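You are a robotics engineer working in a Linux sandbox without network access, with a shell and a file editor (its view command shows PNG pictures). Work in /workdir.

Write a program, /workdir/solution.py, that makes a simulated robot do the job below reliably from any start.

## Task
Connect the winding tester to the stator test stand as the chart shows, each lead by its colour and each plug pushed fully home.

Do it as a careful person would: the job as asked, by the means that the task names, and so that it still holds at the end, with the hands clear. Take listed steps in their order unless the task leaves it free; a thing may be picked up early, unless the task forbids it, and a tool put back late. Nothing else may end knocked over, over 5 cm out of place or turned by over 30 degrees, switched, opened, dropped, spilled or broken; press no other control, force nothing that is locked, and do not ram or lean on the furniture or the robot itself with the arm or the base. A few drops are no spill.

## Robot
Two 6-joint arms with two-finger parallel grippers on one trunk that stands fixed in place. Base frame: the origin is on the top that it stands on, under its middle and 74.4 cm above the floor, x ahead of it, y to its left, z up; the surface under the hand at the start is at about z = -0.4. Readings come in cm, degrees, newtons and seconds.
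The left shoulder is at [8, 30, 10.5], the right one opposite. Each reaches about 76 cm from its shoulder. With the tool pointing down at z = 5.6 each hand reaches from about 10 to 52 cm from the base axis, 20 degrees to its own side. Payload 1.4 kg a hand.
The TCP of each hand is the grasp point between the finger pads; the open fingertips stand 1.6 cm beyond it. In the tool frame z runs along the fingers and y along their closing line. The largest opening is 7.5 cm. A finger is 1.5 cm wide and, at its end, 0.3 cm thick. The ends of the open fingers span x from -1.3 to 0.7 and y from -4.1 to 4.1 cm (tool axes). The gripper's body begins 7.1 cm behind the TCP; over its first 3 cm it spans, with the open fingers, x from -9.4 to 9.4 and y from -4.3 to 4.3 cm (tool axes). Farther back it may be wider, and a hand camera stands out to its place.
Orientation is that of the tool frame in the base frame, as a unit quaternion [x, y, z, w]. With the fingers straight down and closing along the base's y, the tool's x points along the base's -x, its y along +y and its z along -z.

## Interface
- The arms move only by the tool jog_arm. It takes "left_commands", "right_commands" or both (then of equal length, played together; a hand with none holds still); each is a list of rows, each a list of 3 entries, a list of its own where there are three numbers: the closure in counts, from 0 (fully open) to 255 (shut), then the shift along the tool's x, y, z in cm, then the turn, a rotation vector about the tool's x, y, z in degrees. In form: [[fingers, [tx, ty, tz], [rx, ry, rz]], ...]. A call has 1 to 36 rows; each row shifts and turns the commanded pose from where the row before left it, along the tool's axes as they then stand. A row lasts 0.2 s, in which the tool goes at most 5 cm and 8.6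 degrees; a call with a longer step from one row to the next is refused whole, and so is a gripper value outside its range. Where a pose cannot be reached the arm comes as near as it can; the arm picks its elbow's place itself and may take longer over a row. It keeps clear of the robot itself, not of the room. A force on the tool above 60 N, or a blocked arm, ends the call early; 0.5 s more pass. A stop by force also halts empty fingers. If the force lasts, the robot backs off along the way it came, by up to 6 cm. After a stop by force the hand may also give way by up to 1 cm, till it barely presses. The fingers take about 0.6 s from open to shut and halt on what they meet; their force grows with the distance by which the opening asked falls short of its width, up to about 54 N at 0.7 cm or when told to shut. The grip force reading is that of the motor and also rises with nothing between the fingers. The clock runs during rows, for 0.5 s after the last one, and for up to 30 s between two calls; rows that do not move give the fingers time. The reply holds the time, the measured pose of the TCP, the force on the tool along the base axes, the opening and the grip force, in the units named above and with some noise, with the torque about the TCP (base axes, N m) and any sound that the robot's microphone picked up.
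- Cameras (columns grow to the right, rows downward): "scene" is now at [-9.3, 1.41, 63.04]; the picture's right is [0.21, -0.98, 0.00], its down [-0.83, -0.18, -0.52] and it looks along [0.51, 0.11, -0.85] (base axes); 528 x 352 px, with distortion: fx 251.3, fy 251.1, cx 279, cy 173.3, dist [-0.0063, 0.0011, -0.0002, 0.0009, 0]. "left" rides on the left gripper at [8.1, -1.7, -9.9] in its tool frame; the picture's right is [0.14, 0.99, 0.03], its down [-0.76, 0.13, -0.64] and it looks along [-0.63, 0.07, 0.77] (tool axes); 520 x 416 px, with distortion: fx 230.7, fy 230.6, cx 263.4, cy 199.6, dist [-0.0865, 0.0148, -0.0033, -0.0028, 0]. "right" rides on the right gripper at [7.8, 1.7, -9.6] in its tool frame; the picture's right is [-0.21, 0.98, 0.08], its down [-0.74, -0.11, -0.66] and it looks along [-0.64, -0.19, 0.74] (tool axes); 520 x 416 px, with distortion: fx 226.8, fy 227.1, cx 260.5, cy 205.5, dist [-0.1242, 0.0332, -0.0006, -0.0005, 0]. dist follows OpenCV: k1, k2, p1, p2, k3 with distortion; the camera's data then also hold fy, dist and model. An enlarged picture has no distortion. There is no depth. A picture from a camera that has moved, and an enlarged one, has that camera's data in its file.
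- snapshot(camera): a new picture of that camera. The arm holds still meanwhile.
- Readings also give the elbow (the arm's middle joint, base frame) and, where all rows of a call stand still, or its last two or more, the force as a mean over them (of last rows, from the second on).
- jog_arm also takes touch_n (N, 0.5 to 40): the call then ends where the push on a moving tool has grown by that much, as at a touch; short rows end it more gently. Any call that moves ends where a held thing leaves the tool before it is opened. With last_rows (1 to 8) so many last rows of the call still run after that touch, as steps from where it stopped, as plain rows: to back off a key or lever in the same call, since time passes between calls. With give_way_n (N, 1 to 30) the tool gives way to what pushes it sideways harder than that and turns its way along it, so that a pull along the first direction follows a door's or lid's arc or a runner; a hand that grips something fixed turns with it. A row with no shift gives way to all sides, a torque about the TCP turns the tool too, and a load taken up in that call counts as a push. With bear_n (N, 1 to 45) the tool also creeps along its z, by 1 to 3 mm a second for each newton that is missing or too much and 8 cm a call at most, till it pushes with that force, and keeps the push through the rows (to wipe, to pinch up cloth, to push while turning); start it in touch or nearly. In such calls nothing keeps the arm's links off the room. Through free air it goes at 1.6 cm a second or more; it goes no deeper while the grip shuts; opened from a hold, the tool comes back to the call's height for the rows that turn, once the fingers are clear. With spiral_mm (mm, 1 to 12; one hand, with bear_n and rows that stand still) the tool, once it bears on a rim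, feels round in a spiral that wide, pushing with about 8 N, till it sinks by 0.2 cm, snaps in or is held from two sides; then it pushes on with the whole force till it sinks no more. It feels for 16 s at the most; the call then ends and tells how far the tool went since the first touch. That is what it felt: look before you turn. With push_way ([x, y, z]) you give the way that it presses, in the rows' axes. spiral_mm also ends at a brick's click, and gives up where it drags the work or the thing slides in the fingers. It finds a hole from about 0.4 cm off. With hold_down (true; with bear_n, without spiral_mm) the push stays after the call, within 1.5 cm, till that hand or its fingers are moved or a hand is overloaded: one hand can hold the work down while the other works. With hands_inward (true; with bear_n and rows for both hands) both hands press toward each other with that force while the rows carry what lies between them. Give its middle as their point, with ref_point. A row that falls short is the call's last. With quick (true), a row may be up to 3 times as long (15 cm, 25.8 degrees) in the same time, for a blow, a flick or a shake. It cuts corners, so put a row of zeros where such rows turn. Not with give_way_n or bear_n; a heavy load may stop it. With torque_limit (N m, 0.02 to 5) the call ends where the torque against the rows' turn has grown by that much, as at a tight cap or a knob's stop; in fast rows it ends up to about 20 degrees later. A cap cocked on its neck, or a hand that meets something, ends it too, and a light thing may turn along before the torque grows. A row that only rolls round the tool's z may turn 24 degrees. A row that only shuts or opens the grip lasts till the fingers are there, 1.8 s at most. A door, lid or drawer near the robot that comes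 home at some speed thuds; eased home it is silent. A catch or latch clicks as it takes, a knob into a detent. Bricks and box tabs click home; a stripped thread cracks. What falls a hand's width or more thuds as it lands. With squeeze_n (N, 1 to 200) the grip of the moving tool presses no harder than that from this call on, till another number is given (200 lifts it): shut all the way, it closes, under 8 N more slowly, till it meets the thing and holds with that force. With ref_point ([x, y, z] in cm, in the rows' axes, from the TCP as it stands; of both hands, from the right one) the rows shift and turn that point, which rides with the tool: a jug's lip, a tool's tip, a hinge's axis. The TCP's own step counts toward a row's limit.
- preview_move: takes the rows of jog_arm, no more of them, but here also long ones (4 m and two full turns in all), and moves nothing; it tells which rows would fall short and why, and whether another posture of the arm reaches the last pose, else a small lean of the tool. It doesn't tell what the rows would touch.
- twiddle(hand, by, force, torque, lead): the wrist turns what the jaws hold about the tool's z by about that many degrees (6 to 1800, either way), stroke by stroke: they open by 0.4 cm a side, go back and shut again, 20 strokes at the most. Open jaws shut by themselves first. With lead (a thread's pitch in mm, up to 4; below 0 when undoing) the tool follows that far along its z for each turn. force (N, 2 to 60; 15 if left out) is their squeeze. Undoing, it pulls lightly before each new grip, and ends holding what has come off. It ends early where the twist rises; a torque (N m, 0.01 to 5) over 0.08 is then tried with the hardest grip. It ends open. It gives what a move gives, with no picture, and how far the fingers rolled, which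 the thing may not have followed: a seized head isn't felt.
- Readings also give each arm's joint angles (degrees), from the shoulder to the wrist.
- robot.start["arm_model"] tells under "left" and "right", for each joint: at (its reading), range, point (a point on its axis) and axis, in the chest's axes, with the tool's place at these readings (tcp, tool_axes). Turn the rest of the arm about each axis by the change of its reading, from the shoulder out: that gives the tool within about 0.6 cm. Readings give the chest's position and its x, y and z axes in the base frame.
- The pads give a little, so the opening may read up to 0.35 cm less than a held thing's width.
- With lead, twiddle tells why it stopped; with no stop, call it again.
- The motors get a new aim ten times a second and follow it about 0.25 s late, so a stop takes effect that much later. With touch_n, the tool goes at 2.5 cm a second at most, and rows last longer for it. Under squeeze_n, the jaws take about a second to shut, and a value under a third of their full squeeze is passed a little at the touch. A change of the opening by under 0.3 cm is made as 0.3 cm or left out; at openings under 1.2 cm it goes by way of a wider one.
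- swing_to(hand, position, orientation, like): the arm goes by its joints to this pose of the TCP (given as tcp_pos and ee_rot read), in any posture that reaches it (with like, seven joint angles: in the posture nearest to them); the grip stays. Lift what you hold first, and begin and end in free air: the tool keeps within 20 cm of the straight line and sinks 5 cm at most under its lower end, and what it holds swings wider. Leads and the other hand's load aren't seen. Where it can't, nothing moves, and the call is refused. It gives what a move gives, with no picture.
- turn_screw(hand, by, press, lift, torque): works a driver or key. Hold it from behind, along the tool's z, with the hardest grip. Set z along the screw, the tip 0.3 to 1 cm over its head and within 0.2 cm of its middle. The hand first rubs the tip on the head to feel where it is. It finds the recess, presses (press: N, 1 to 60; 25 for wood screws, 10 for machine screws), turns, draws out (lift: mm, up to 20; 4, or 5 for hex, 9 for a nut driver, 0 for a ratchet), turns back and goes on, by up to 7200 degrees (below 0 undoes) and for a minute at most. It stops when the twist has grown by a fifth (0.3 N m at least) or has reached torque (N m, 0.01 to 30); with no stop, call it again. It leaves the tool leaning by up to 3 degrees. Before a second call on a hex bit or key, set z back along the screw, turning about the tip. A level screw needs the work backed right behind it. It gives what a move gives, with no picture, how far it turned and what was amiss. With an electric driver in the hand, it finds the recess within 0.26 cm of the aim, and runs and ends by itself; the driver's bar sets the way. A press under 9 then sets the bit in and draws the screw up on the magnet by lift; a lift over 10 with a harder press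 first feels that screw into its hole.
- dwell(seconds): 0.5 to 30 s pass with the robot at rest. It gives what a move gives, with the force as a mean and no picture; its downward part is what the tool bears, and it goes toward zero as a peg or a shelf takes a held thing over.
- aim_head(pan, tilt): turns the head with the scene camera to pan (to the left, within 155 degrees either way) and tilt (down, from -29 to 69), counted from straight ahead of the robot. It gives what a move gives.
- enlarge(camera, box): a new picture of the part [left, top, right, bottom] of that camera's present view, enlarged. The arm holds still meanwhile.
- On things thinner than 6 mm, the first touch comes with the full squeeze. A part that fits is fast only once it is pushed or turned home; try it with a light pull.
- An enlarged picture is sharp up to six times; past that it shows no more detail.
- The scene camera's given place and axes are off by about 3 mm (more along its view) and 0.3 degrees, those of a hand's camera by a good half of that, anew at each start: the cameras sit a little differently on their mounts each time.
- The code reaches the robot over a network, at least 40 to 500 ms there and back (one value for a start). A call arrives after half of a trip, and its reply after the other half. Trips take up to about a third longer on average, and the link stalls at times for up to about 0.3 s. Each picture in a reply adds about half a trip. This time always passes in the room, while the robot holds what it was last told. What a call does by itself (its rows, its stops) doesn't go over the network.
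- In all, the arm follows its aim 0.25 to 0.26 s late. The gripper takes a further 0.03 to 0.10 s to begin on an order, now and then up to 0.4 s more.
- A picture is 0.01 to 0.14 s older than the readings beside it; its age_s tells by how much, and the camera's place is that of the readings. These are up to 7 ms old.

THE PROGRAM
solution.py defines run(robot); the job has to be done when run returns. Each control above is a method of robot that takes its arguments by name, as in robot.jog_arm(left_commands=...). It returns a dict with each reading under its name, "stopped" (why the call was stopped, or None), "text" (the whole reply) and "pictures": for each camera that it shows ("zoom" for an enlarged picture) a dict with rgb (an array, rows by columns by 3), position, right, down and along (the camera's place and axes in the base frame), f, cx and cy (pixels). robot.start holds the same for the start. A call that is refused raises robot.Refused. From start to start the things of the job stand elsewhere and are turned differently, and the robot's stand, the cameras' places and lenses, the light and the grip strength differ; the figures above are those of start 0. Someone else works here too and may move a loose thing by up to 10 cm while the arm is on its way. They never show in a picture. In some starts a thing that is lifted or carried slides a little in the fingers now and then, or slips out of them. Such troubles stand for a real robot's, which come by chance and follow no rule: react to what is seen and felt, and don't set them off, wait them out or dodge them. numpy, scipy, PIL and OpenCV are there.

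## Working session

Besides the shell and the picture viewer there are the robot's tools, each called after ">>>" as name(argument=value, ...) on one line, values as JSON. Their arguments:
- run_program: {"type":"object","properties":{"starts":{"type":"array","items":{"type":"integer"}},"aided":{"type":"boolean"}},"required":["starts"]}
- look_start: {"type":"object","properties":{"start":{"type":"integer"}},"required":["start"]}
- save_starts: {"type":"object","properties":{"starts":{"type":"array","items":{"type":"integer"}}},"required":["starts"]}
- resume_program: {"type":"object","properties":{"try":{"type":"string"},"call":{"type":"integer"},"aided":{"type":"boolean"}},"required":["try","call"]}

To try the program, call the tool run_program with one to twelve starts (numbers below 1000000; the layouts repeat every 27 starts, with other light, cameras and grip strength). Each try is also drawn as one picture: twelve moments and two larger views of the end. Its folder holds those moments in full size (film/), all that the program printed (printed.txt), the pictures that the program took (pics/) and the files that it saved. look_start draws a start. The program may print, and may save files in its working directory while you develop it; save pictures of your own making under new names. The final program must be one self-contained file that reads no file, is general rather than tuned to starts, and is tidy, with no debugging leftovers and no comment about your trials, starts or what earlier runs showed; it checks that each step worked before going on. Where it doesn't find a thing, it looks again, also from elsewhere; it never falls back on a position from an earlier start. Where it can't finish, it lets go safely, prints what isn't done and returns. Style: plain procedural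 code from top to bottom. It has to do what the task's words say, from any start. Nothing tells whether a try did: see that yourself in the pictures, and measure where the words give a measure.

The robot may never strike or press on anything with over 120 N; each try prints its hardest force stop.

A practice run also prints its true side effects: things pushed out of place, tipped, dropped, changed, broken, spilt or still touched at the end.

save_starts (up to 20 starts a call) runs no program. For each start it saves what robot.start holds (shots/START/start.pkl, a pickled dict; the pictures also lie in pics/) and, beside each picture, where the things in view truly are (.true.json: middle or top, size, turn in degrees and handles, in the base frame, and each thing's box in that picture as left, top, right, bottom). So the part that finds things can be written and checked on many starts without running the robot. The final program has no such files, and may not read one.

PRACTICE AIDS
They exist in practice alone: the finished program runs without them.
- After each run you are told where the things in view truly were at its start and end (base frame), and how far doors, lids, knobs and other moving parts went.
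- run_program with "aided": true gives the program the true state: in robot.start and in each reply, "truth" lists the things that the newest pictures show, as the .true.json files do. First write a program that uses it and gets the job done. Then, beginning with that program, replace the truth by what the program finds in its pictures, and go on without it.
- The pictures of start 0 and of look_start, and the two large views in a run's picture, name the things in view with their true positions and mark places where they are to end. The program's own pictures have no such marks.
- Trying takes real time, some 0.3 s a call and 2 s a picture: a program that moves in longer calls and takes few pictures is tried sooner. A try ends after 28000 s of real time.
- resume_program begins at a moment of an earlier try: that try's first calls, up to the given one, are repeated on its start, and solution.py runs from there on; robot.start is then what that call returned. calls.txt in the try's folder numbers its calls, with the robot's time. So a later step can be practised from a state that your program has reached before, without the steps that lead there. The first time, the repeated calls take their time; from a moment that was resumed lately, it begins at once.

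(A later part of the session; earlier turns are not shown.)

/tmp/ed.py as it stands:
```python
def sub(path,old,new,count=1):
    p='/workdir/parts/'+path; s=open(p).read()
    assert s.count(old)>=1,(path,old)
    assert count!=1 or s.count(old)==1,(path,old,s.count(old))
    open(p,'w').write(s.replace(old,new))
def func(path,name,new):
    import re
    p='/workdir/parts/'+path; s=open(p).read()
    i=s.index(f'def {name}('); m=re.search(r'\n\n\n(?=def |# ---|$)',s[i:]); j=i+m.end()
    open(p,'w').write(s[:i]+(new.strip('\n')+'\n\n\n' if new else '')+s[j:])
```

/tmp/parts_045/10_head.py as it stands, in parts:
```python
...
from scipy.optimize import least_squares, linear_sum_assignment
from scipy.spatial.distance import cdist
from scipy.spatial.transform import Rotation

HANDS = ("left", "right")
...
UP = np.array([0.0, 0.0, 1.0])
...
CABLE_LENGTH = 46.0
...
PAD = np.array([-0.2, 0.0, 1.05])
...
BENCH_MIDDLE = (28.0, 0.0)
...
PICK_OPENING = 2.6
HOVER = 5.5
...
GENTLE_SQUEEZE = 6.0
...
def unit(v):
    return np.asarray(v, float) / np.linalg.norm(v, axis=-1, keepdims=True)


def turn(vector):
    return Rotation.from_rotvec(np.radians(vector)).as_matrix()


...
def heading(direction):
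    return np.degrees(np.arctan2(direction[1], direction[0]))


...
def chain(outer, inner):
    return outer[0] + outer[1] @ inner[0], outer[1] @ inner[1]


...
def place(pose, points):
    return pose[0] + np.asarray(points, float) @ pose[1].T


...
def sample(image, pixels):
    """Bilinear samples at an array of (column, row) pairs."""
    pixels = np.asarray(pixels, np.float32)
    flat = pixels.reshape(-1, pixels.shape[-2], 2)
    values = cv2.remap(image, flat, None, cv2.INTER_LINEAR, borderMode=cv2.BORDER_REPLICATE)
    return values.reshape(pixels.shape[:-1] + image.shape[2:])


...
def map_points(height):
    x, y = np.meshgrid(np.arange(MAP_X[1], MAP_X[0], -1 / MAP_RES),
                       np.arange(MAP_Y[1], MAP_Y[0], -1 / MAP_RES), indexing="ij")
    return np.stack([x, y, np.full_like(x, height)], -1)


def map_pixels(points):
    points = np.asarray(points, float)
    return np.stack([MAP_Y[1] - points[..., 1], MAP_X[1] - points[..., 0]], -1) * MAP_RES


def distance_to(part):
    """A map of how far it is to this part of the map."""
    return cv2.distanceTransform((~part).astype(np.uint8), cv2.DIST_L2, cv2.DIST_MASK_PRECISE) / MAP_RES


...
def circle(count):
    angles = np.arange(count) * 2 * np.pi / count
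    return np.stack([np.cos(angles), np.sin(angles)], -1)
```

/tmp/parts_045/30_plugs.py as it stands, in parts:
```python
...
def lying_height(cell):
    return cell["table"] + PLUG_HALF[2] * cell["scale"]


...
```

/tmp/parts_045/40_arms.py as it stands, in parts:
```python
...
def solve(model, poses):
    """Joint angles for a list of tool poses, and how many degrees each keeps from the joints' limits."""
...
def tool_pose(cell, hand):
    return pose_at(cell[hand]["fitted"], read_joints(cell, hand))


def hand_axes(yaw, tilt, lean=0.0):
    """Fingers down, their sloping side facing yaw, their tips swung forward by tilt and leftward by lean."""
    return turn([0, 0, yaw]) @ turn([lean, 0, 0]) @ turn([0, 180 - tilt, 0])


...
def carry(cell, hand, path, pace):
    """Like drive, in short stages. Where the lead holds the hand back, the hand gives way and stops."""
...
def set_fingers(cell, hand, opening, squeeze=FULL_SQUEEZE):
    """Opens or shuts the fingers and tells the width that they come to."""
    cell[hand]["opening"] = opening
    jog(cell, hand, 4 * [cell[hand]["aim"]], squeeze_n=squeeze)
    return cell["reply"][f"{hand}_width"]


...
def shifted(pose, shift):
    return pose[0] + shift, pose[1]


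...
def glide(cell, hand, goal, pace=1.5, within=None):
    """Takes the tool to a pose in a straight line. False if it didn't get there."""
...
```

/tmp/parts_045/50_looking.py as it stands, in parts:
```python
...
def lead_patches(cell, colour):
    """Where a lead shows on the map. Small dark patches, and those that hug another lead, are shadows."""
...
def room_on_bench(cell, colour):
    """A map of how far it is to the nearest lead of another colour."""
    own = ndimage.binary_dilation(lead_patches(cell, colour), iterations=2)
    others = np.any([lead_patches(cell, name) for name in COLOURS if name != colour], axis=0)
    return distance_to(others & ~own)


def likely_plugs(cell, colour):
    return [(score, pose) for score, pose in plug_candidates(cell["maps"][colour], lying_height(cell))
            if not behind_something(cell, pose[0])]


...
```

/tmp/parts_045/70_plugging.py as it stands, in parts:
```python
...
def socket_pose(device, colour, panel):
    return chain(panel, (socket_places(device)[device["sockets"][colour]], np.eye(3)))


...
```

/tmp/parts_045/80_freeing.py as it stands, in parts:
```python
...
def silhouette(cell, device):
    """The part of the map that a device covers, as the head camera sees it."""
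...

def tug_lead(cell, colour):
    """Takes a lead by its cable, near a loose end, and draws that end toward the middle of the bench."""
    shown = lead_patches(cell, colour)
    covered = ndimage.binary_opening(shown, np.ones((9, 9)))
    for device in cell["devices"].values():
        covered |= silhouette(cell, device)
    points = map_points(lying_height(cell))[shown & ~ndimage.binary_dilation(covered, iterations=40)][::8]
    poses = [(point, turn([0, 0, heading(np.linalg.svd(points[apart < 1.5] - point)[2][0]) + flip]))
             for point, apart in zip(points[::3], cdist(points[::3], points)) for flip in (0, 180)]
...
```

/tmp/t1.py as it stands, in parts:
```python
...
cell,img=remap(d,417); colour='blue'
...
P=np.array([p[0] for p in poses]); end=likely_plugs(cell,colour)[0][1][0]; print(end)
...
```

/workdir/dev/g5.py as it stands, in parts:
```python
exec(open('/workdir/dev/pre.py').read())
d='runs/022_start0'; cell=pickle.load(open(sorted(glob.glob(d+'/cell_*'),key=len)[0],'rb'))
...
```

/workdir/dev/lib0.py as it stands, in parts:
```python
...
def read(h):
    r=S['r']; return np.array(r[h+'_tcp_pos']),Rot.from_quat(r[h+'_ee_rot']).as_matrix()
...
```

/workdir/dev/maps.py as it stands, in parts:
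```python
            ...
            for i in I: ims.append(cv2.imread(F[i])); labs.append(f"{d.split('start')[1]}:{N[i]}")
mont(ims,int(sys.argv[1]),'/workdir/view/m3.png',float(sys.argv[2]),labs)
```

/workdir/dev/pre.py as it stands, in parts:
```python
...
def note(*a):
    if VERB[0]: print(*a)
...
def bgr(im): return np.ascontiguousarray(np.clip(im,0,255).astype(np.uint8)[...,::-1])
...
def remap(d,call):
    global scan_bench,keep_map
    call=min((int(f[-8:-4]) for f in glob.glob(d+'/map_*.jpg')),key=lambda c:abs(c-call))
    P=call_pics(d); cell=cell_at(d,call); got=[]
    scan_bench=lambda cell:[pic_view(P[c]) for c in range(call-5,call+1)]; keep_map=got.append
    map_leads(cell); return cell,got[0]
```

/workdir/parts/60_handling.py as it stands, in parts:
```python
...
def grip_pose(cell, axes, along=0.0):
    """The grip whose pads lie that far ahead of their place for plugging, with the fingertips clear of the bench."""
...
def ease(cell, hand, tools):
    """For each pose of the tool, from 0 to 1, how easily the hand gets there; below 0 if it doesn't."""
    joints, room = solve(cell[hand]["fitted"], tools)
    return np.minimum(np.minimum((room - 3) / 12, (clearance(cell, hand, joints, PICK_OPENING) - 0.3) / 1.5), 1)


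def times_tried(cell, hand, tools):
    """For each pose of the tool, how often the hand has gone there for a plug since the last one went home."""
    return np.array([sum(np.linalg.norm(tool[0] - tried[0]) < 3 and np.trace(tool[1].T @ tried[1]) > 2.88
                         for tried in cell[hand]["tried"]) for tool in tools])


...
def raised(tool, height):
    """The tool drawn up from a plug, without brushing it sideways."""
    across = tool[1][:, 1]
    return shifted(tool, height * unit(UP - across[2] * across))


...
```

```bash
cd /workdir && cat parts/30_plugs.py parts/50_looking.py; grep -H "TUG" runs/04[1-5]_*/log.txt | sed -E 's/runs\///; s/\/log.txt:\[([0-9]+) [0-9]+s\] == TUG/:\1/' | awk '{printf "%s %s; ", $1,$2}'
```

```text
# ---------------------------------------------------------------- the plugs
# A plug's frame lies in the middle of its body: x toward the pin, z up.

def lying_height(cell):
    return cell["table"] + PLUG_HALF[2] * cell["scale"]


def level(pose):
    return pose[0], turn([0, 0, heading(pose[1][:, 0])])


def upright(pose):
    """Like level, but a plug that clearly slopes keeps its slope."""
    slope = -np.degrees(np.arcsin(pose[1][2, 0]))
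    return nudge(level(pose), [0, 0, 0, 0, slope * (abs(slope) > 5), 0])


def roll_of(pose):
    """How far a plug is rolled about its pin, or 0 unless it clearly is."""
    roll = turn_vector(upright(pose)[1].T @ pose[1])[0]
    return roll * (abs(roll) > 12)


def tints(image):
    """Red over green, blue over green and brightness, all as logarithms."""
    red, green, blue = np.moveaxis(np.log(np.asarray(image, np.float32) + 8), -1, 0)
    return np.stack([red - green, blue - green, np.maximum(red, np.maximum(green, blue))], -1)


def tinged(tint, colour, least):
    """From 0 to 1, how clearly each tint is that colour's, with more than the least share of its strength."""
    wanted = np.array(TINTS[colour], np.float32)
    share = tint[..., :2] @ wanted / (wanted @ wanted)
    aligned = share * np.linalg.norm(wanted) / (np.linalg.norm(tint[..., :2], axis=-1) + 1e-6)
    return np.clip((share - least) / 0.25, 0, 1) * np.clip((aligned - 0.8) / 0.08, 0, 1)


def likeness(image, colour):
    """From 0 to 1, how much each pixel looks like a lead of that colour."""
    tint = tints(image)
    if colour != "black":
        return tinged(tint, colour, 0.45)
    darker = np.percentile(tint[..., 2], 75) - tint[..., 2]
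    return np.clip((darker - 0.45) / 0.3, 0, 1) * np.clip((0.45 - np.linalg.norm(tint[..., :2], axis=-1)) / 0.2, 0, 1)


def plug_stencil(yaw, res):
    """Weights that answer to a plug seen from above: body and tail on, all round it off."""
    x, y = np.mgrid[4.4:-4.41:-1 / res, 4.4:-4.41:-1 / res]
    along, across, _ = np.moveaxis(np.stack([x, y, 0 * x], -1) @ turn([0, 0, yaw]), -1, 0)
    across = np.abs(across)
    parts = [(1.0, (np.abs(along) < 1.4) & (across < 0.55)),
             (-0.7, (np.abs(along) < 1.8) & (np.abs(across - 1.45) < 0.25)),
             (-0.6, (np.abs(along - 2.75) < 0.45) & (across < 0.7)),
             (-0.4, (np.abs(along + 3.1) < 0.5) & (np.abs(across - 1.0) < 0.35)),
             (0.3, (np.abs(along + 2.9) < 0.7) & (across < 0.17))]
    return sum(weight * part / part.sum() for weight, part in parts).astype(np.float32)


def plug_candidates(shown, height):
    """Likely poses of plugs in a map of one colour, the best first."""
    small = blur(shown, 1.0)[::2, ::2]
    yaws = np.arange(0, 360, 10)
    scores = np.array([cv2.filter2D(small, -1, plug_stencil(yaw, MAP_RES / 2)) for yaw in yaws])
    best = scores.max(0)
    peaks = np.argwhere((best == ndimage.maximum_filter(best, 11)) & (best > 0.55))
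    peaks = sorted(map(tuple, peaks), key=lambda peak: -best[peak])
    points = map_points(height)[::2, ::2]
    return [(best[peak], (points[peak], turn([0, 0, yaws[scores[:, peak[0], peak[1]].argmax()]])))
            for peak in peaks]


def plug_cloud(scale):
    """Points on the rounded corners of a plug's body."""
    ways = [way for way in itertools.product((0, 0.3, 0.62, 1), repeat=3) if max(way) == 1]
    corner = PLUG_HALF - PLUG_ROUNDING + PLUG_ROUNDING * unit(ways)
    return scale * np.concatenate([corner * signs for signs in itertools.product((-1, 1), repeat=3)])


def outline(view, pose, cloud):
    """Points of a convex body that lie on its outline in the picture, and the outward normals there."""
    pixels = project(view, place(pose, cloud))
    hull = cv2.convexHull(pixels.astype(np.float32), returnPoints=False).ravel()
    hull = np.r_[hull, hull[0]]
    sides = np.diff(pixels[hull], axis=0)
    along = np.r_[0, np.cumsum(np.linalg.norm(sides, axis=1))]
    spots = (np.arange(96) + 0.5) / 96 * along[-1]
    points = np.stack([np.interp(spots, along, values) for values in cloud[hull].T], -1)
    return points, unit(sides[np.searchsorted(along, spots) - 1][:, ::-1] * [1, -1])


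def fill(view, points):
    """The pixels that the hull of these points covers."""
    mask = np.zeros(view["image"].shape[:2], np.float32)
    return cv2.fillConvexPoly(mask, cv2.convexHull(project(view, points).round().astype(np.int32)), 1.0)


def find_edges(view, shown, pixels, normals, reach, width):
    """Where the colour ends along each normal, and how clearly."""
    steps = np.arange(-reach - width, reach + width, 0.5)
    spots = pixels[:, None] + normals[:, None] * steps[:, None]
    window = np.r_[np.ones(round(2 * width)), 0, -np.ones(round(2 * width))] / round(2 * width)
    drop = ndimage.correlate1d(sample(shown, spots), window, axis=1)
    slope = np.linalg.norm(ndimage.gaussian_filter1d(sample(view["image"], spots), 1.6, axis=1, order=1), axis=-1)
    score = np.clip(drop, 0, 1) ** 2 * np.sqrt(slope) * np.clip(1.2 - 0.5 * np.abs(steps) / reach, 0, 1)
    best = np.clip((score * (np.abs(steps) <= reach)).argmax(1), 3, len(steps) - 4)
    each = np.arange(len(pixels))
    best += np.argmax([slope[each, best + k] for k in range(-2, 3)], axis=0) - 2
    return steps[best] + 0.5 * peak_offset(*(slope[each, best + k] for k in (-1, 0, 1))), drop[each, best]


def edge_likeness(view, colour, per_cm, rim, pale):
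    """Like likeness, for close views.

    With pale, a face also counts that is only faintly tinged against the rim round the plug; without, only a vivid one.
    Black is told from its soft shadow by being darker than what lies next to it."""
    tint = tints(blur(view["image"], max(1.0, 0.02 * per_cm)))
    if colour == "black":
        grey = np.clip((0.5 - np.linalg.norm(tint[..., :2], axis=-1)) / 0.2, 0, 1)
        return 0.5 + 0.5 * np.minimum(np.tanh((blur(tint[..., 2], 0.15 * per_cm) - tint[..., 2]) / 0.08), grey)
    shown = tinged(tint, colour, 0.45)
    lead, ground = tint[shown > 0.5], tint[(rim > 0) & (shown < 0.5)]
    if pale and len(ground):
        return 0.4 * shown + 0.6 * tinged(tint - np.median(ground, axis=0), colour, 0.1)
    if not pale and len(lead):
        vivid = np.percentile(np.linalg.norm(lead[:, :2], axis=1), 80) / np.linalg.norm(TINTS[colour])
        return tinged(tint, colour, max(0.45, float(vivid) / 2))
    return shown


def fit_plug(cell, view, colour, guess, doubt, search, first_turn=(0, 0, 0), front=np.inf):
    """The plug's pose from its outline, and the share of the outline that fits.

    doubt tells how far the guess may be off along and about its own axes;
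    the plug is sought up to search cm from it. The outline counts up to x = front.
    Seen from behind, the long faces mirror the room, so that only the rear face counts."""
    cloud = whole = plug_cloud(cell["scale"])
    if unit(guess[0] - view["pose"][0]) @ guess[1][:, 0] > 0.945:
        cloud = whole[whole[:, 0] < 0]
    per_cm = view["f"][0] / ((guess[0] - view["pose"][0]) @ view["pose"][1][:, 2])
    change = np.r_[0.0, 0.0, 0.0, first_turn]
    body, hull, around = (fill(view, place(nudge(guess, change), points))
                          for points in (cloud, whole, whole + 0.3 * np.sign(whole)))
    if per_cm < 0 or body.sum() < (0.8 * per_cm) ** 2:
        return guess, 0.0
    rim = around - hull
    shown = edge_likeness(view, colour, per_cm, rim, cloud is whole)
    if colour == "black":
        soft = blur(body, 0.1 * per_cm)
        body, rim = body * (1 - soft), soft * (1 - body)
    left, top, wide, high = cv2.boundingRect(around.astype(np.uint8))
    stencil = (body / body.sum() - 0.7 * rim / max(rim.sum(), 1))[top:top + high, left:left + wide]
    far = round(search * per_cm)
    area = np.pad(shown, far)[top:top + high + 2 * far, left:left + wide + 2 * far]
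    away = np.hypot(*np.mgrid[-far:far + 1, -far:far + 1]) / far
    shift = np.array(cv2.minMaxLoc(cv2.matchTemplate(area, stencil, cv2.TM_CCORR) - 0.1 * away ** 2)[3]) - far
    for reach in (None, 0.35, 0.2, 0.12, 0.08):
        points, normals = outline(view, nudge(guess, change), cloud)
        pixels = project(view, place(nudge(guess, change), points))
        if reach is None:
            offsets, clear, noise = normals @ shift, np.ones(len(points)), 0.3
        else:
            offsets, clear = find_edges(view, shown, pixels, normals, max(reach * per_cm, 2), max(0.1 * per_cm, 2))
            noise = max(reach / 4, 0.5 / per_cm)
        weight = np.clip((clear - 0.12) / 0.25, 0, 1) * (points[:, 0] < front)

        def errors(change):
            moved = project(view, place(nudge(guess, change), points)) - pixels
            return ((moved * normals).sum(1) - offsets) / per_cm / noise

        def misfit(change):
            error = errors(change)
            return np.r_[0.5 * weight * np.sign(error) * np.sqrt(np.log1p(error ** 2)), change / doubt]

        change = least_squares(misfit, change, x_scale=[0.1, 0.1, 0.1, 3, 3, 3], max_nfev=15).x
    keep("fit", view=view, colour=colour, guess=guess, doubt=doubt, search=search, scale=cell["scale"], pose=nudge(guess, change), edges=pixels + normals * offsets[:, None], weight=weight)  #DBG
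    return nudge(guess, change), np.mean(weight * (np.abs(errors(change)) < 2))


def turned_round(view, colour, pose):
    """Whether the plug's tapering tail shows where its pin is taken to be."""
    shown = likeness(blur(view["image"], 1.0), colour).astype(np.float32)
    beyond = np.array(list(itertools.product((2.1, 2.4, 2.7), (-0.25, 0, 0.25), [0])))
    ahead, behind = (sample(shown, project(view, place(pose, way * beyond))).mean() for way in (1, -1))
    return ahead > behind + 0.5


def fit_pitch(cell, view, pose):
    """Tips a plug that is seen from behind about its rear face, till its top ends where the picture shows."""
    pitches = np.arange(-12, 25, 0.1)
    rear = np.array([(PLUG_ROUNDING - PLUG_HALF[0]) * cell["scale"], 0, 0])
    poses = [chain(nudge(pose, [*rear, 0, -pitch, 0]), (-rear, np.eye(3))) for pitch in pitches]
    edge = np.outer(np.linspace(-0.3, 0.3, 25), [0, 1, 0]) + PLUG_HALF[2] * cell["scale"] * UP
    pixels = project(view, [place(each, edge - rear) for each in poses])
    start = project(view, place(pose, edge + rear))
    beyond = (pixels - start)[:, 0] @ unit(pixels[-1, 0] - pixels[0, 0]) > 0.3 * np.linalg.norm(start[-1] - start[0])
    slope = np.linalg.norm(np.median(ndimage.gaussian_filter1d(
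        np.log(sample(view["image"], pixels) + 20), 2.0, axis=0, order=1), axis=1), axis=1) * beyond
    earlier = np.maximum.accumulate(np.r_[np.zeros(8), slope[:-8]])
    score = slope / (earlier + 0.004) / (1 + (pitches / np.where(pitches < 0, 4, 8)) ** 2)
    best = (score * (slope == ndimage.maximum_filter1d(slope, 9))).argmax()
    note("pitch", pitches[best], score[best], slope[best] * 100)  #DBG
    amend(pose=poses[best] if score[best] > 1.0 else pose)  #DBG
    return poses[best] if score[best] > 1.0 else pose


# ---------------------------------------------------------------- looking

def snapshot(cell, camera):
    view = as_view(cell["robot"].snapshot(camera=camera)["pictures"][camera])
    view["id"] = STAT["pics"]  #DBG
    if camera in HANDS:
        view["pose"] = chain(tool_pose(cell, camera), cell[camera]["mount"])
    cell["lenses"][camera] = view
    return view


def turn_head(cell, pan, tilt):
    cell["robot"].aim_head(pan=pan, tilt=tilt)
    snapshot(cell, "scene")


def close_up(cell, camera, point, span):
    """An enlarged picture that shows span cm from side to side round a point."""
    lens = cell["lenses"][camera]
    if camera in HANDS:
        lens = {**lens, "pose": chain(tool_pose(cell, camera), cell[camera]["mount"])}
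    size = np.array(lens["image"].shape[1::-1])
    depth = max((point - lens["pose"][0]) @ lens["pose"][1][:, 2], 1.0)
    box = np.ceil(size * np.clip(span * lens["f"][0] / depth / size[0], 1 / 6, 0.9))
    corner = np.clip(project(lens, point) - box / 2, 0, size - box).round()
    reply = cell["robot"].enlarge(camera=camera, box=np.r_[corner, corner + box].astype(int).tolist())
    view = as_view(reply["pictures"]["zoom"])
    view["id"] = STAT["pics"]  #DBG
    return {**view, "pose": lens["pose"]}


def scan_bench(cell):
    """Enlarged pictures of the head camera that together show the whole work place."""
    return [close_up(cell, "scene", np.array([x, y, cell["table"]]), 52) for x in (43, 19) for y in (32, 0, -32)]


def survey_devices(cell):
    """Finds both devices in the head camera's pictures. False if one is missing."""
    found = {}
    for pose in 2 * HEAD_POSES:
        turn_head(cell, *pose)
        for kind, device in find_socket_rows(cell, scan_bench(cell)).items():
            if measure_panel(cell, device, close_up(cell, "scene", device["pose"][0] + UP, 31)):
                found[kind] = device
        if len(found) == len(PANEL_HEIGHT):
            cell.update(devices=found, scale=np.mean([device["scale"] for device in found.values()]))
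            cell.setdefault("stand_place", found["stand"]["pose"])
            return True
    return False


def follow_device(cell, device):
    """Finds a device again, also if it has been moved. Gives a close view in its panel's frame, or None."""
    for shift in sorted(itertools.product((0, -5, 5, -10, 10), repeat=2), key=np.linalg.norm):
        guess = shifted(device["pose"], [*shift, 0])
        view = close_up(cell, "scene", guess[0] + UP, 31)
        cameras = (locate_camera({**device, "pose": nudge(guess, [0, 0, 0, 0, 0, yaw])}, view, 2.0)
                   for yaw in (0, -12, 12, -24, 24))
        camera = next(filter(None, cameras), None)
        if camera:
            sockets = socket_places(device)
            seen = project({**view, "pose": camera}, sockets)

            def misfit(spot):
                return (project(view, place(panel_pose(cell, *spot, device["scale"]), sockets)) - seen).ravel()

            spot = least_squares(misfit, [*guess[0][:2], heading(guess[1][:, 0])]).x
            note("follow", device["kind"], shift, spot, STAT)  #DBG
            device["pose"] = panel_pose(cell, *spot, device["scale"])
            return {**view, "pose": chain(invert(device["pose"]), view["pose"])}
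    note("follow FAILED", device["kind"])  #DBG
    return None


def behind_something(cell, point):
    """Whether the head camera sees a device or the robot on its way to this point."""
    eye = cell["lenses"]["scene"]["pose"][0]
    return room_at(cell, point + np.outer(np.linspace(0, 0.25, 30), eye - point)).min() < -0.2


def map_leads(cell):
    """Maps where each colour shows on the bench, up to a lead's length to either side of the devices."""
    image, seen = table_map(scan_bench(cell), lying_height(cell))
    middle = np.mean([device["pose"][0] for device in cell["devices"].values()], axis=0)
    seen &= np.abs(map_points(0) - middle)[..., 1] < CABLE_LENGTH
    bench, smooth = np.median(image[seen], axis=0) + 1, blur(image, 1.0)
    balanced = smooth * (bench.mean() / bench) ** 0.8
    cell["maps"] = {colour: np.maximum(likeness(smooth, colour), likeness(balanced, colour)) * seen
                    for colour in COLOURS}
    keep_map(image)  #DBG


def lead_patches(cell, colour):
    """Where a lead shows on the map. Small dark patches, and those that hug another lead, are shadows."""
    if colour != "black":
        return cell["maps"][colour] > 0.5
    beside = ndimage.binary_dilation(np.any([lead_patches(cell, name) for name in TINTS], axis=0), iterations=2)
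    dark = cell["maps"]["black"] * ~beside
    patches, _ = ndimage.label(ndimage.binary_opening(dark > 0.5, np.ones((2, 2))))
    return (patches > 0) & (np.bincount(patches.ravel(), (dark > 0.8).ravel())[patches] > 1.5 * MAP_RES ** 2)


def room_on_bench(cell, colour):
    """A map of how far it is to the nearest lead of another colour."""
    own = ndimage.binary_dilation(lead_patches(cell, colour), iterations=2)
    others = np.any([lead_patches(cell, name) for name in COLOURS if name != colour], axis=0)
    return distance_to(others & ~own)


def likely_plugs(cell, colour):
    return [(score, pose) for score, pose in plug_candidates(cell["maps"][colour], lying_height(cell))
            if not behind_something(cell, pose[0])]


def loose_plugs(cell, colour, count, least=1.3):
    """Poses of up to count plugs of a colour that lie on the bench and show with more than the least merit."""
    found = []
    for score, guess in likely_plugs(cell, colour)[:6]:
        if sum(merit > 1.7 for merit, _ in found) == count:
            break
        view = close_up(cell, "scene", guess[0], 20)
        pose, quality = fit_plug(cell, view, colour, guess, [0.5, 0.5, 0.02, 3, 3, 10], 0.6)
        note("candidate", colour, pose[0], heading(pose[1][:, 0]), score, quality)  #DBG
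        found.append((score + quality, level(pose)))
    return [pose for merit, pose in sorted(found, key=lambda each: -each[0])[:count] if merit > least]


def seek_plugs(cell, colour, count):
    """Like loose_plugs, but turns the head and looks again till a plug shows."""
    plugs = loose_plugs(cell, colour, count)
    if plugs:
        return plugs
    for pose in HEAD_POSES[::-1]:
        note("!! seek", colour)  #DBG
        turn_head(cell, *pose)
        map_leads(cell)
        plugs = loose_plugs(cell, colour, count)
        if plugs:
            turn_head(cell, *HEAD_POSES[0])
            break
    return plugs


def sight_panel(cell, hand, device):
    """The panel's pose as this hand's camera sees it, or None."""
    view = snapshot(cell, hand)
    camera = locate_camera(device, view, 1.0)
    if not camera: note("NO PANEL", STAT)  #DBG
    return camera and chain(view["pose"], invert(camera))


def calibrate(cell, hand):
    """Shows the panels to the hand's camera from several sides, to learn where the hand truly is."""
    arm = cell[hand]
    arm["opening"] = FULL_OPENING
    far, near = sorted(cell["devices"].values(), key=lambda device: SIDE[hand] * device["pose"][0][1])
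    stations = ((near, 11, 0, 9, 0, 20), (near, 10, 6, 5, -25, 25), (near, 7, 0, 4, 0, 38),
                (near, 10, -6, 5, 25, 25), (far, 9, 5, 6, -25, 38))
    for device, back, aside, up, yaw, tilt in stations:
        pose = np.array([-back, SIDE[hand] * aside, up]), hand_axes(SIDE[hand] * yaw, tilt)
        if travel(cell, hand, chain(device["pose"], pose)):
            camera = locate_camera(device, snapshot(cell, hand), 1.5 if arm["sightings"] else 5.0)
            note("sighting", hand, camera is not None, STAT)  #DBG
            if camera:
                add_sighting(cell, hand, chain(device["pose"], camera))
    return len(arm["sightings"]) > 1


041_start35:782 green; 041_start35:1544 green; 041_start35:1582 green; 041_start45:458 blue; 041_start49:857 black; 041_start52:820 black; 041_start53:847 red; 041_start57:376 green; 041_start57:1613 green; 041_start57:1737 green; 041_start57:1753 green; 042_start41:740 green; 042_start49:741 green; 042_start51:491 green; 042_start51:1239 green; 042_start51:1259 green; 042_start51:1278 green; 042_start51:1347 green; 042_start51:1955 green; 043_start55:608 green; 043_start59:702 red; 043_start61:502 blue; 043_start62:373 green; 044_start58:333 blue; 044_start58:355 blue; 044_start64:822 black; 044_start68:629 blue; 044_start78:848 red; 044_start78:1097 red; 044_start78:1363 yellow; 044_start78:1661 red; 045_start72:418 blue; 045_start72:440 blue; 045_start72:462 blue; 045_start72:483 blue; 045_start72:505 blue; 045_start72:526 blue; 045_start72:543 blue; 045_start72:564 blue; 045_start72:1173 blue; 045_start76:672 green; 045_start78:995 yellow; 045_start80:340 green; 
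```

```bash
cd /workdir && cat > /tmp/e.py <<'E'
exec(open('/workdir/dev/ed.py').read())
func('parts/80_freeing.py','tug_lead','''def along_cable(points, start):
    """How far each point of a cable is from a start, going by the cable rather than across its bends."""
    steps = cdist(*2 * [np.r_[[start], points]])
    return shortest_path(np.maximum(steps, 2 * steps - 2.5) + 1e-3, indices=0)[1:]


def cable_grips(cell, colour, anchor):
    """A lead's loose end, poses of the tool round its bare cable, and how far along the cable each is from that end.

    If no plug shows, the end is what lies farthest from the anchor."""
    shown = lead_patches(cell, colour)
    hidden = np.any([silhouette(cell, device) for device in cell["devices"].values()], axis=0)
    thick = distance_to(hidden | ndimage.binary_opening(shown, np.ones((9, 9))))
    points, bare = (values[shown & (thick > 0)][::8] for values in (map_points(lying_height(cell)), thick > 3.0))
    if not bare.any():
        return None, [], []
    ends = [pose[0] for _, pose in likely_plugs(cell, colour)] + [points[bare][cdist(points[bare], [anchor]).argmax()]]
    grip = shifted(grip_pose(cell, hand_axes(0, 0)), -0.75 * UP)
    tools = [chain((point, turn([0, 0, heading(np.linalg.svd(points[apart < 1.5] - point)[2][0]) + flip])), grip)
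             for point, apart in zip(points[bare][::3], cdist(points[bare][::3], points)) for flip in (0, 180)]
    return ends[0], tools, along_cable(points, ends[0])[bare][::3].repeat(2)


def tug_lead(cell, colour):
    """Takes a lead by its cable, near a loose end, and draws that end toward the middle of the bench.

    If the other end is plugged in, the hand goes no farther from its socket than the cable allows."""
    middle = np.array([*BENCH_MIDDLE, lying_height(cell)])
    sockets = [socket_pose(device, colour, device["pose"])[0]
               for device in cell["devices"].values() if colour in device["plugged"]]
    end, tools, along = cable_grips(cell, colour, [*sockets, middle][0])
    if not tools:
        return
    room = sample(room_on_bench(cell, colour), map_pixels([place(tool, PAD) for tool in tools]))
    merits = [2 * np.minimum(room, 1.5) - 0.3 * along - 3 * times_tried(cell, hand, tools)
              + 20 * (ease(cell, hand, tools) > 0.4) for hand in HANDS]
    side, best = np.unravel_index(np.argmax(merits), np.shape(merits))
    hand, tool = HANDS[side], tools[best]
    goals = [shifted(tool, 3 * UP + step * unit(middle - end)) for step in (0, 3, 6, 9)]
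    for socket in sockets:
        reach = max(0.85 * CABLE_LENGTH - along[best], np.linalg.norm(tool[0] - socket))
        goals = [goal for goal in goals if np.linalg.norm(goal[0] - socket) < reach + 1]
    note("== TUG", colour, hand, tool[0].round(), round(along[best]), len(goals))  #DBG
    cell[hand]["tried"].append(tool)
    cell[hand]["opening"] = PICK_OPENING + 0.6
    if travel(cell, hand, raised(tool, HOVER)) and glide(cell, hand, tool, 0.7, within=0.2):
        if 0.1 < set_fingers(cell, hand, 0.0, GENTLE_SQUEEZE) < 0.7 and glide(cell, hand, raised(tool, 3.0)):
            path, room = solve(cell[hand]["fitted"], goals)
            carry(cell, hand, path[room > 0], 1.5)
            glide(cell, hand, shifted(tool_pose(cell, hand), -2 * UP))
        note("!! tugged", cell["reply"][hand + "_width"])  #DBG
    let_go(cell, hand)
''')
sub('parts/10_head.py','from scipy.spatial.distance import cdist\n','from scipy.sparse.csgraph import shortest_path\nfrom scipy.spatial.distance import cdist\n')
E
cp -r parts /tmp/parts_045b; python3 /tmp/e.py; tail -5 parts/80_freeing.py | cat -A | tail -4; grep -n -A6 "def map_pixels\|def distance_to" parts/*.py
cat > /tmp/t2.py <<'E'
exec(open('/workdir/dev/pre.py').read())
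import inspect
ims=[]
for spec in "041_start35:782:green 041_start45:458:blue 041_start49:857:black 041_start52:820:black 041_start53:847:red 041_start57:1737:green 042_start51:1239:green 043_start59:702:red 044_start58:333:blue 044_start64:822:black 045_start72:418:blue 045_start72:505:blue 045_start72:1173:blue 045_start76:672:green 045_start78:995:yellow 045_start80:340:green".split():
    r,c,colour=spec.split(':')
    try: cell,img=remap('runs/'+r,int(c))
    except Exception as e: print(spec,e); continue
    L={}
    def travel(*a,**k): L.update(inspect.currentframe().f_back.f_locals); return False
    let_go=lambda *a:None
    t=time.time(); tug_lead(cell,colour); print(time.time()-t)
    im=bgr(img); P=lambda p:tuple(map_pixels(np.asarray(p)).round().astype(int).tolist())
    if L:
        cv2.circle(im,P(L['end']),22,(0,0,0),3); cv2.circle(im,P(L['tool'][0]),12,(255,0,255),3); cv2.arrowedLine(im,P(L['tool'][0]),P(L['goals'][-1][0]),(255,0,255),4)
    cv2.putText(im,spec,(5,590),0,1.2,(0,255,255),3)
    ims.append(cv2.resize(im[:,100:1000],None,fx=.45,fy=.45,interpolation=cv2.INTER_AREA))
while len(ims)%4: ims.append(ims[0]*0)
cv2.imwrite('view/m3.png',np.vstack([np.hstack(ims[i:i+4]) for i in range(0,len(ims),4)]))
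E
python3 /tmp/t2.py
```

```text
        note("!! tugged", cell["reply"][hand + "_width"])  #DBG$
    let_go(cell, hand)$
$
$
parts/10_head.py:193:def map_pixels(points):
parts/10_head.py-194-    points = np.asarray(points, float)
parts/10_head.py-195-    return np.stack([MAP_Y[1] - points[..., 1], MAP_X[1] - points[..., 0]], -1) * MAP_RES
parts/10_head.py-196-
parts/10_head.py-197-
parts/10_head.py:198:def distance_to(part):
parts/10_head.py-199-    """A map of how far it is to this part of the map."""
parts/10_head.py-200-    return cv2.distanceTransform((~part).astype(np.uint8), cv2.DIST_L2, cv2.DIST_MASK_PRECISE) / MAP_RES
parts/10_head.py-201-
parts/10_head.py-202-
parts/10_head.py-203-def table_map(views, height):
parts/10_head.py-204-    """The pictures laid together on a level plane, as if seen from above, and where any of them shows it."""
== TUG green right [35.  1.  1.]
0.4065065383911133Traceback (most recent call last):
  File "/tmp/e.py", line 2, in <module>
    func('parts/80_freeing.py','tug_lead','''def along_cable(points, start):
    ~~~~^^^^^^^^^^^^^^^^^^^^^^^^^^^^^^^^^^^^^^^^^^^^^^^^^^^^^^^^^^^^^^^^^^^^
        """How far each point of a cable is from a start, going by the cable rather than across its bends."""
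        ^^^^^^^^^^^^^^^^^^^^^^^^^^^^^^^^^^^^^^^^^^^^^^^^^^^^^^^^^^^^^^^^^^^^^^^^^^^^^^^^^^^^^^^^^^^^^^^^^^^^^
    ...<49 lines>...
        let_go(cell, hand)
        ^^^^^^^^^^^^^^^^^^
    ''')
    ^^^^
  File "<string>", line 8, in func
FileNotFoundError: [Errno 2] No such file or directory: '/workdir/parts/parts/80_freeing.py'
Traceback (most recent call last):
  File "/tmp/t2.py", line 14, in <module>
    cv2.circle(im,P(L['end']),22,(0,0,0),3); cv2.circle(im,P(L['tool'][0]),12,(255,0,255),3); cv2.arrowedLine(im,P(L['tool'][0]),P(L['goals'][-1][0]),(255,0,255),4)
                    ~^^^^^^^
KeyError: 'end'
```

View /workdir/view/m3.png

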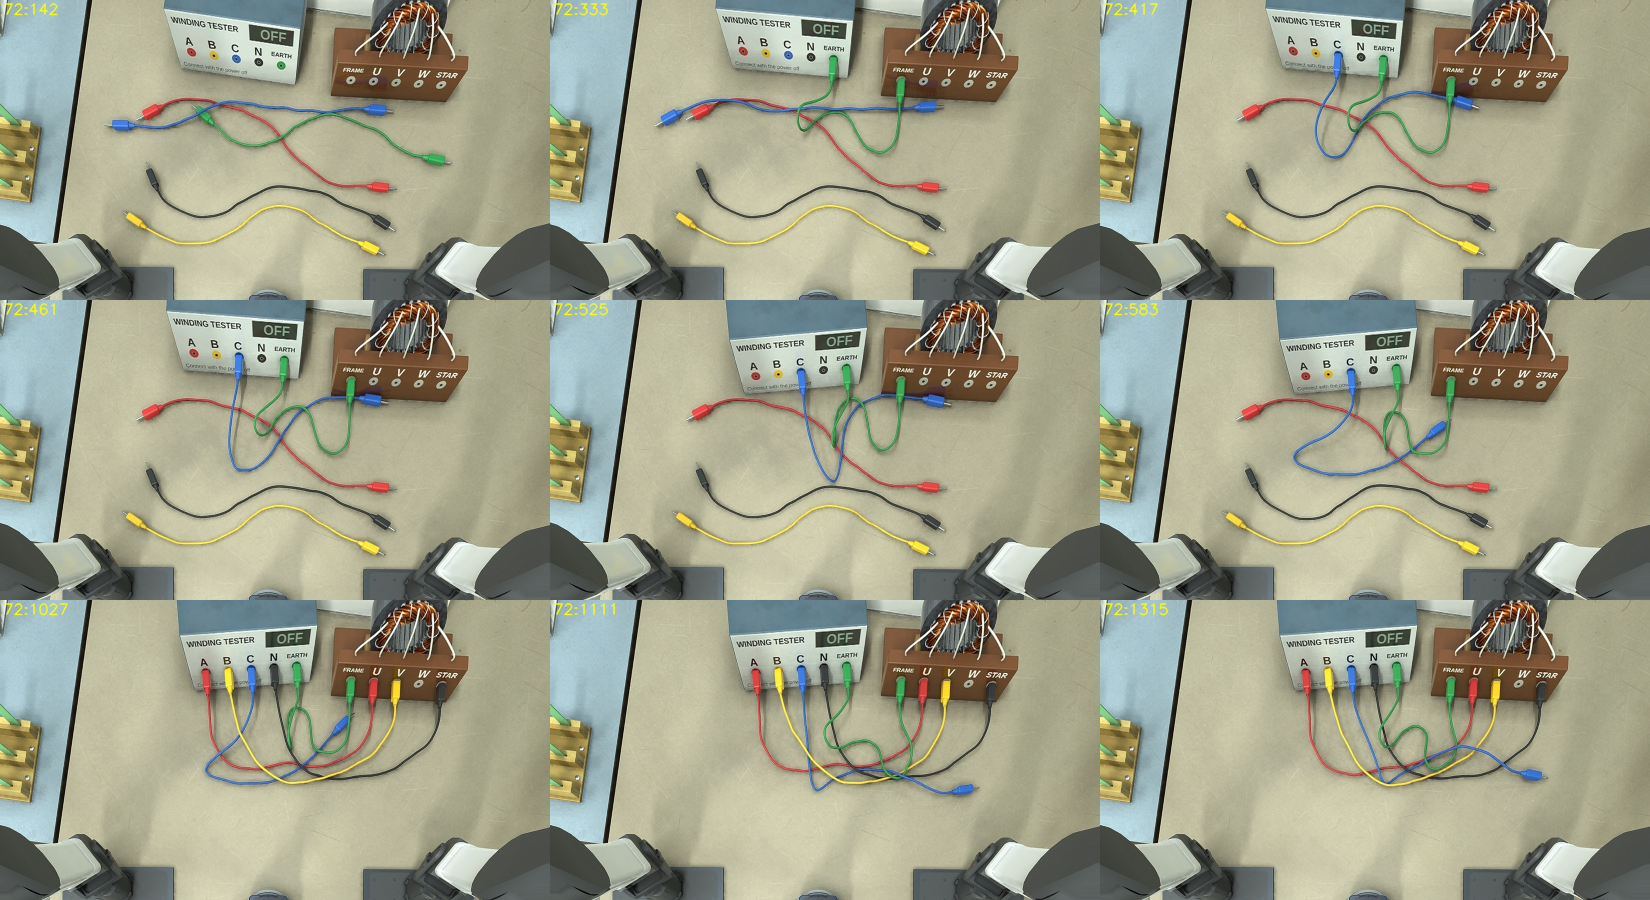

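```bash
cd /workdir && cat dev/ed.py; sed -i "s#'parts/#'#" /tmp/e.py && python3 /tmp/e.py && tail -4 parts/80_freeing.py | cat -A && python3 /tmp/t2.py
```

```text
def sub(path,old,new,count=1):
    p='/workdir/parts/'+path; s=open(p).read()
    assert s.count(old)>=1,(path,old)
    assert count!=1 or s.count(old)==1,(path,old,s.count(old))
    open(p,'w').write(s.replace(old,new))
def func(path,name,new):
    import re
    p='/workdir/parts/'+path; s=open(p).read()
    i=s.index(f'def {name}('); m=re.search(r'\n\n\n(?=def |# ---|$)',s[i:]); j=i+m.end()
    open(p,'w').write(s[:i]+(new.strip('\n')+'\n\n\n' if new else '')+s[j:])
        note("!! tugged", cell["reply"][hand + "_width"])  #DBG$
    let_go(cell, hand)$
$
$
== TUG green right [34.  0.  1.] 4 4
0.4132802486419678
== TUG blue left [26.  6.  1.] 6 4
0.4113900661468506
== TUG black left [36. -2.  1.] 21 3
0.45503973960876465
== TUG black right [17. -2.  1.] 5 4
0.481395959854126
== TUG red right [24. -6.  1.] 9 4
0.40755486488342285
== TUG green right [ 35. -17.   1.] 9 4
0.4062023162841797
== TUG green right [ 32. -17.   1.] 14 4
0.3880465030670166
== TUG red left [26. 24.  1.] 8 4
0.4243311882019043
== TUG blue right [ 39. -12.   1.] 16 4
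0.391141414642334
== TUG black left [35.  3.  1.] 17 4
0.5750622749328613
== TUG blue right [43. -2.  1.] 20 4
0.3978288173675537
== TUG blue right [40. -7.  1.] 18 4
0.399658203125
== TUG blue right [ 28. -25.   1.] 6 4
0.4372222423553467
== TUG green right [ 27. -25.   1.] 6 4
0.38861656188964844
== TUG yellow right [ 20. -19.   1.] 6 4
0.46474313735961914
== TUG green right [34. -4.  1.] 34 1
0.3842313289642334
```

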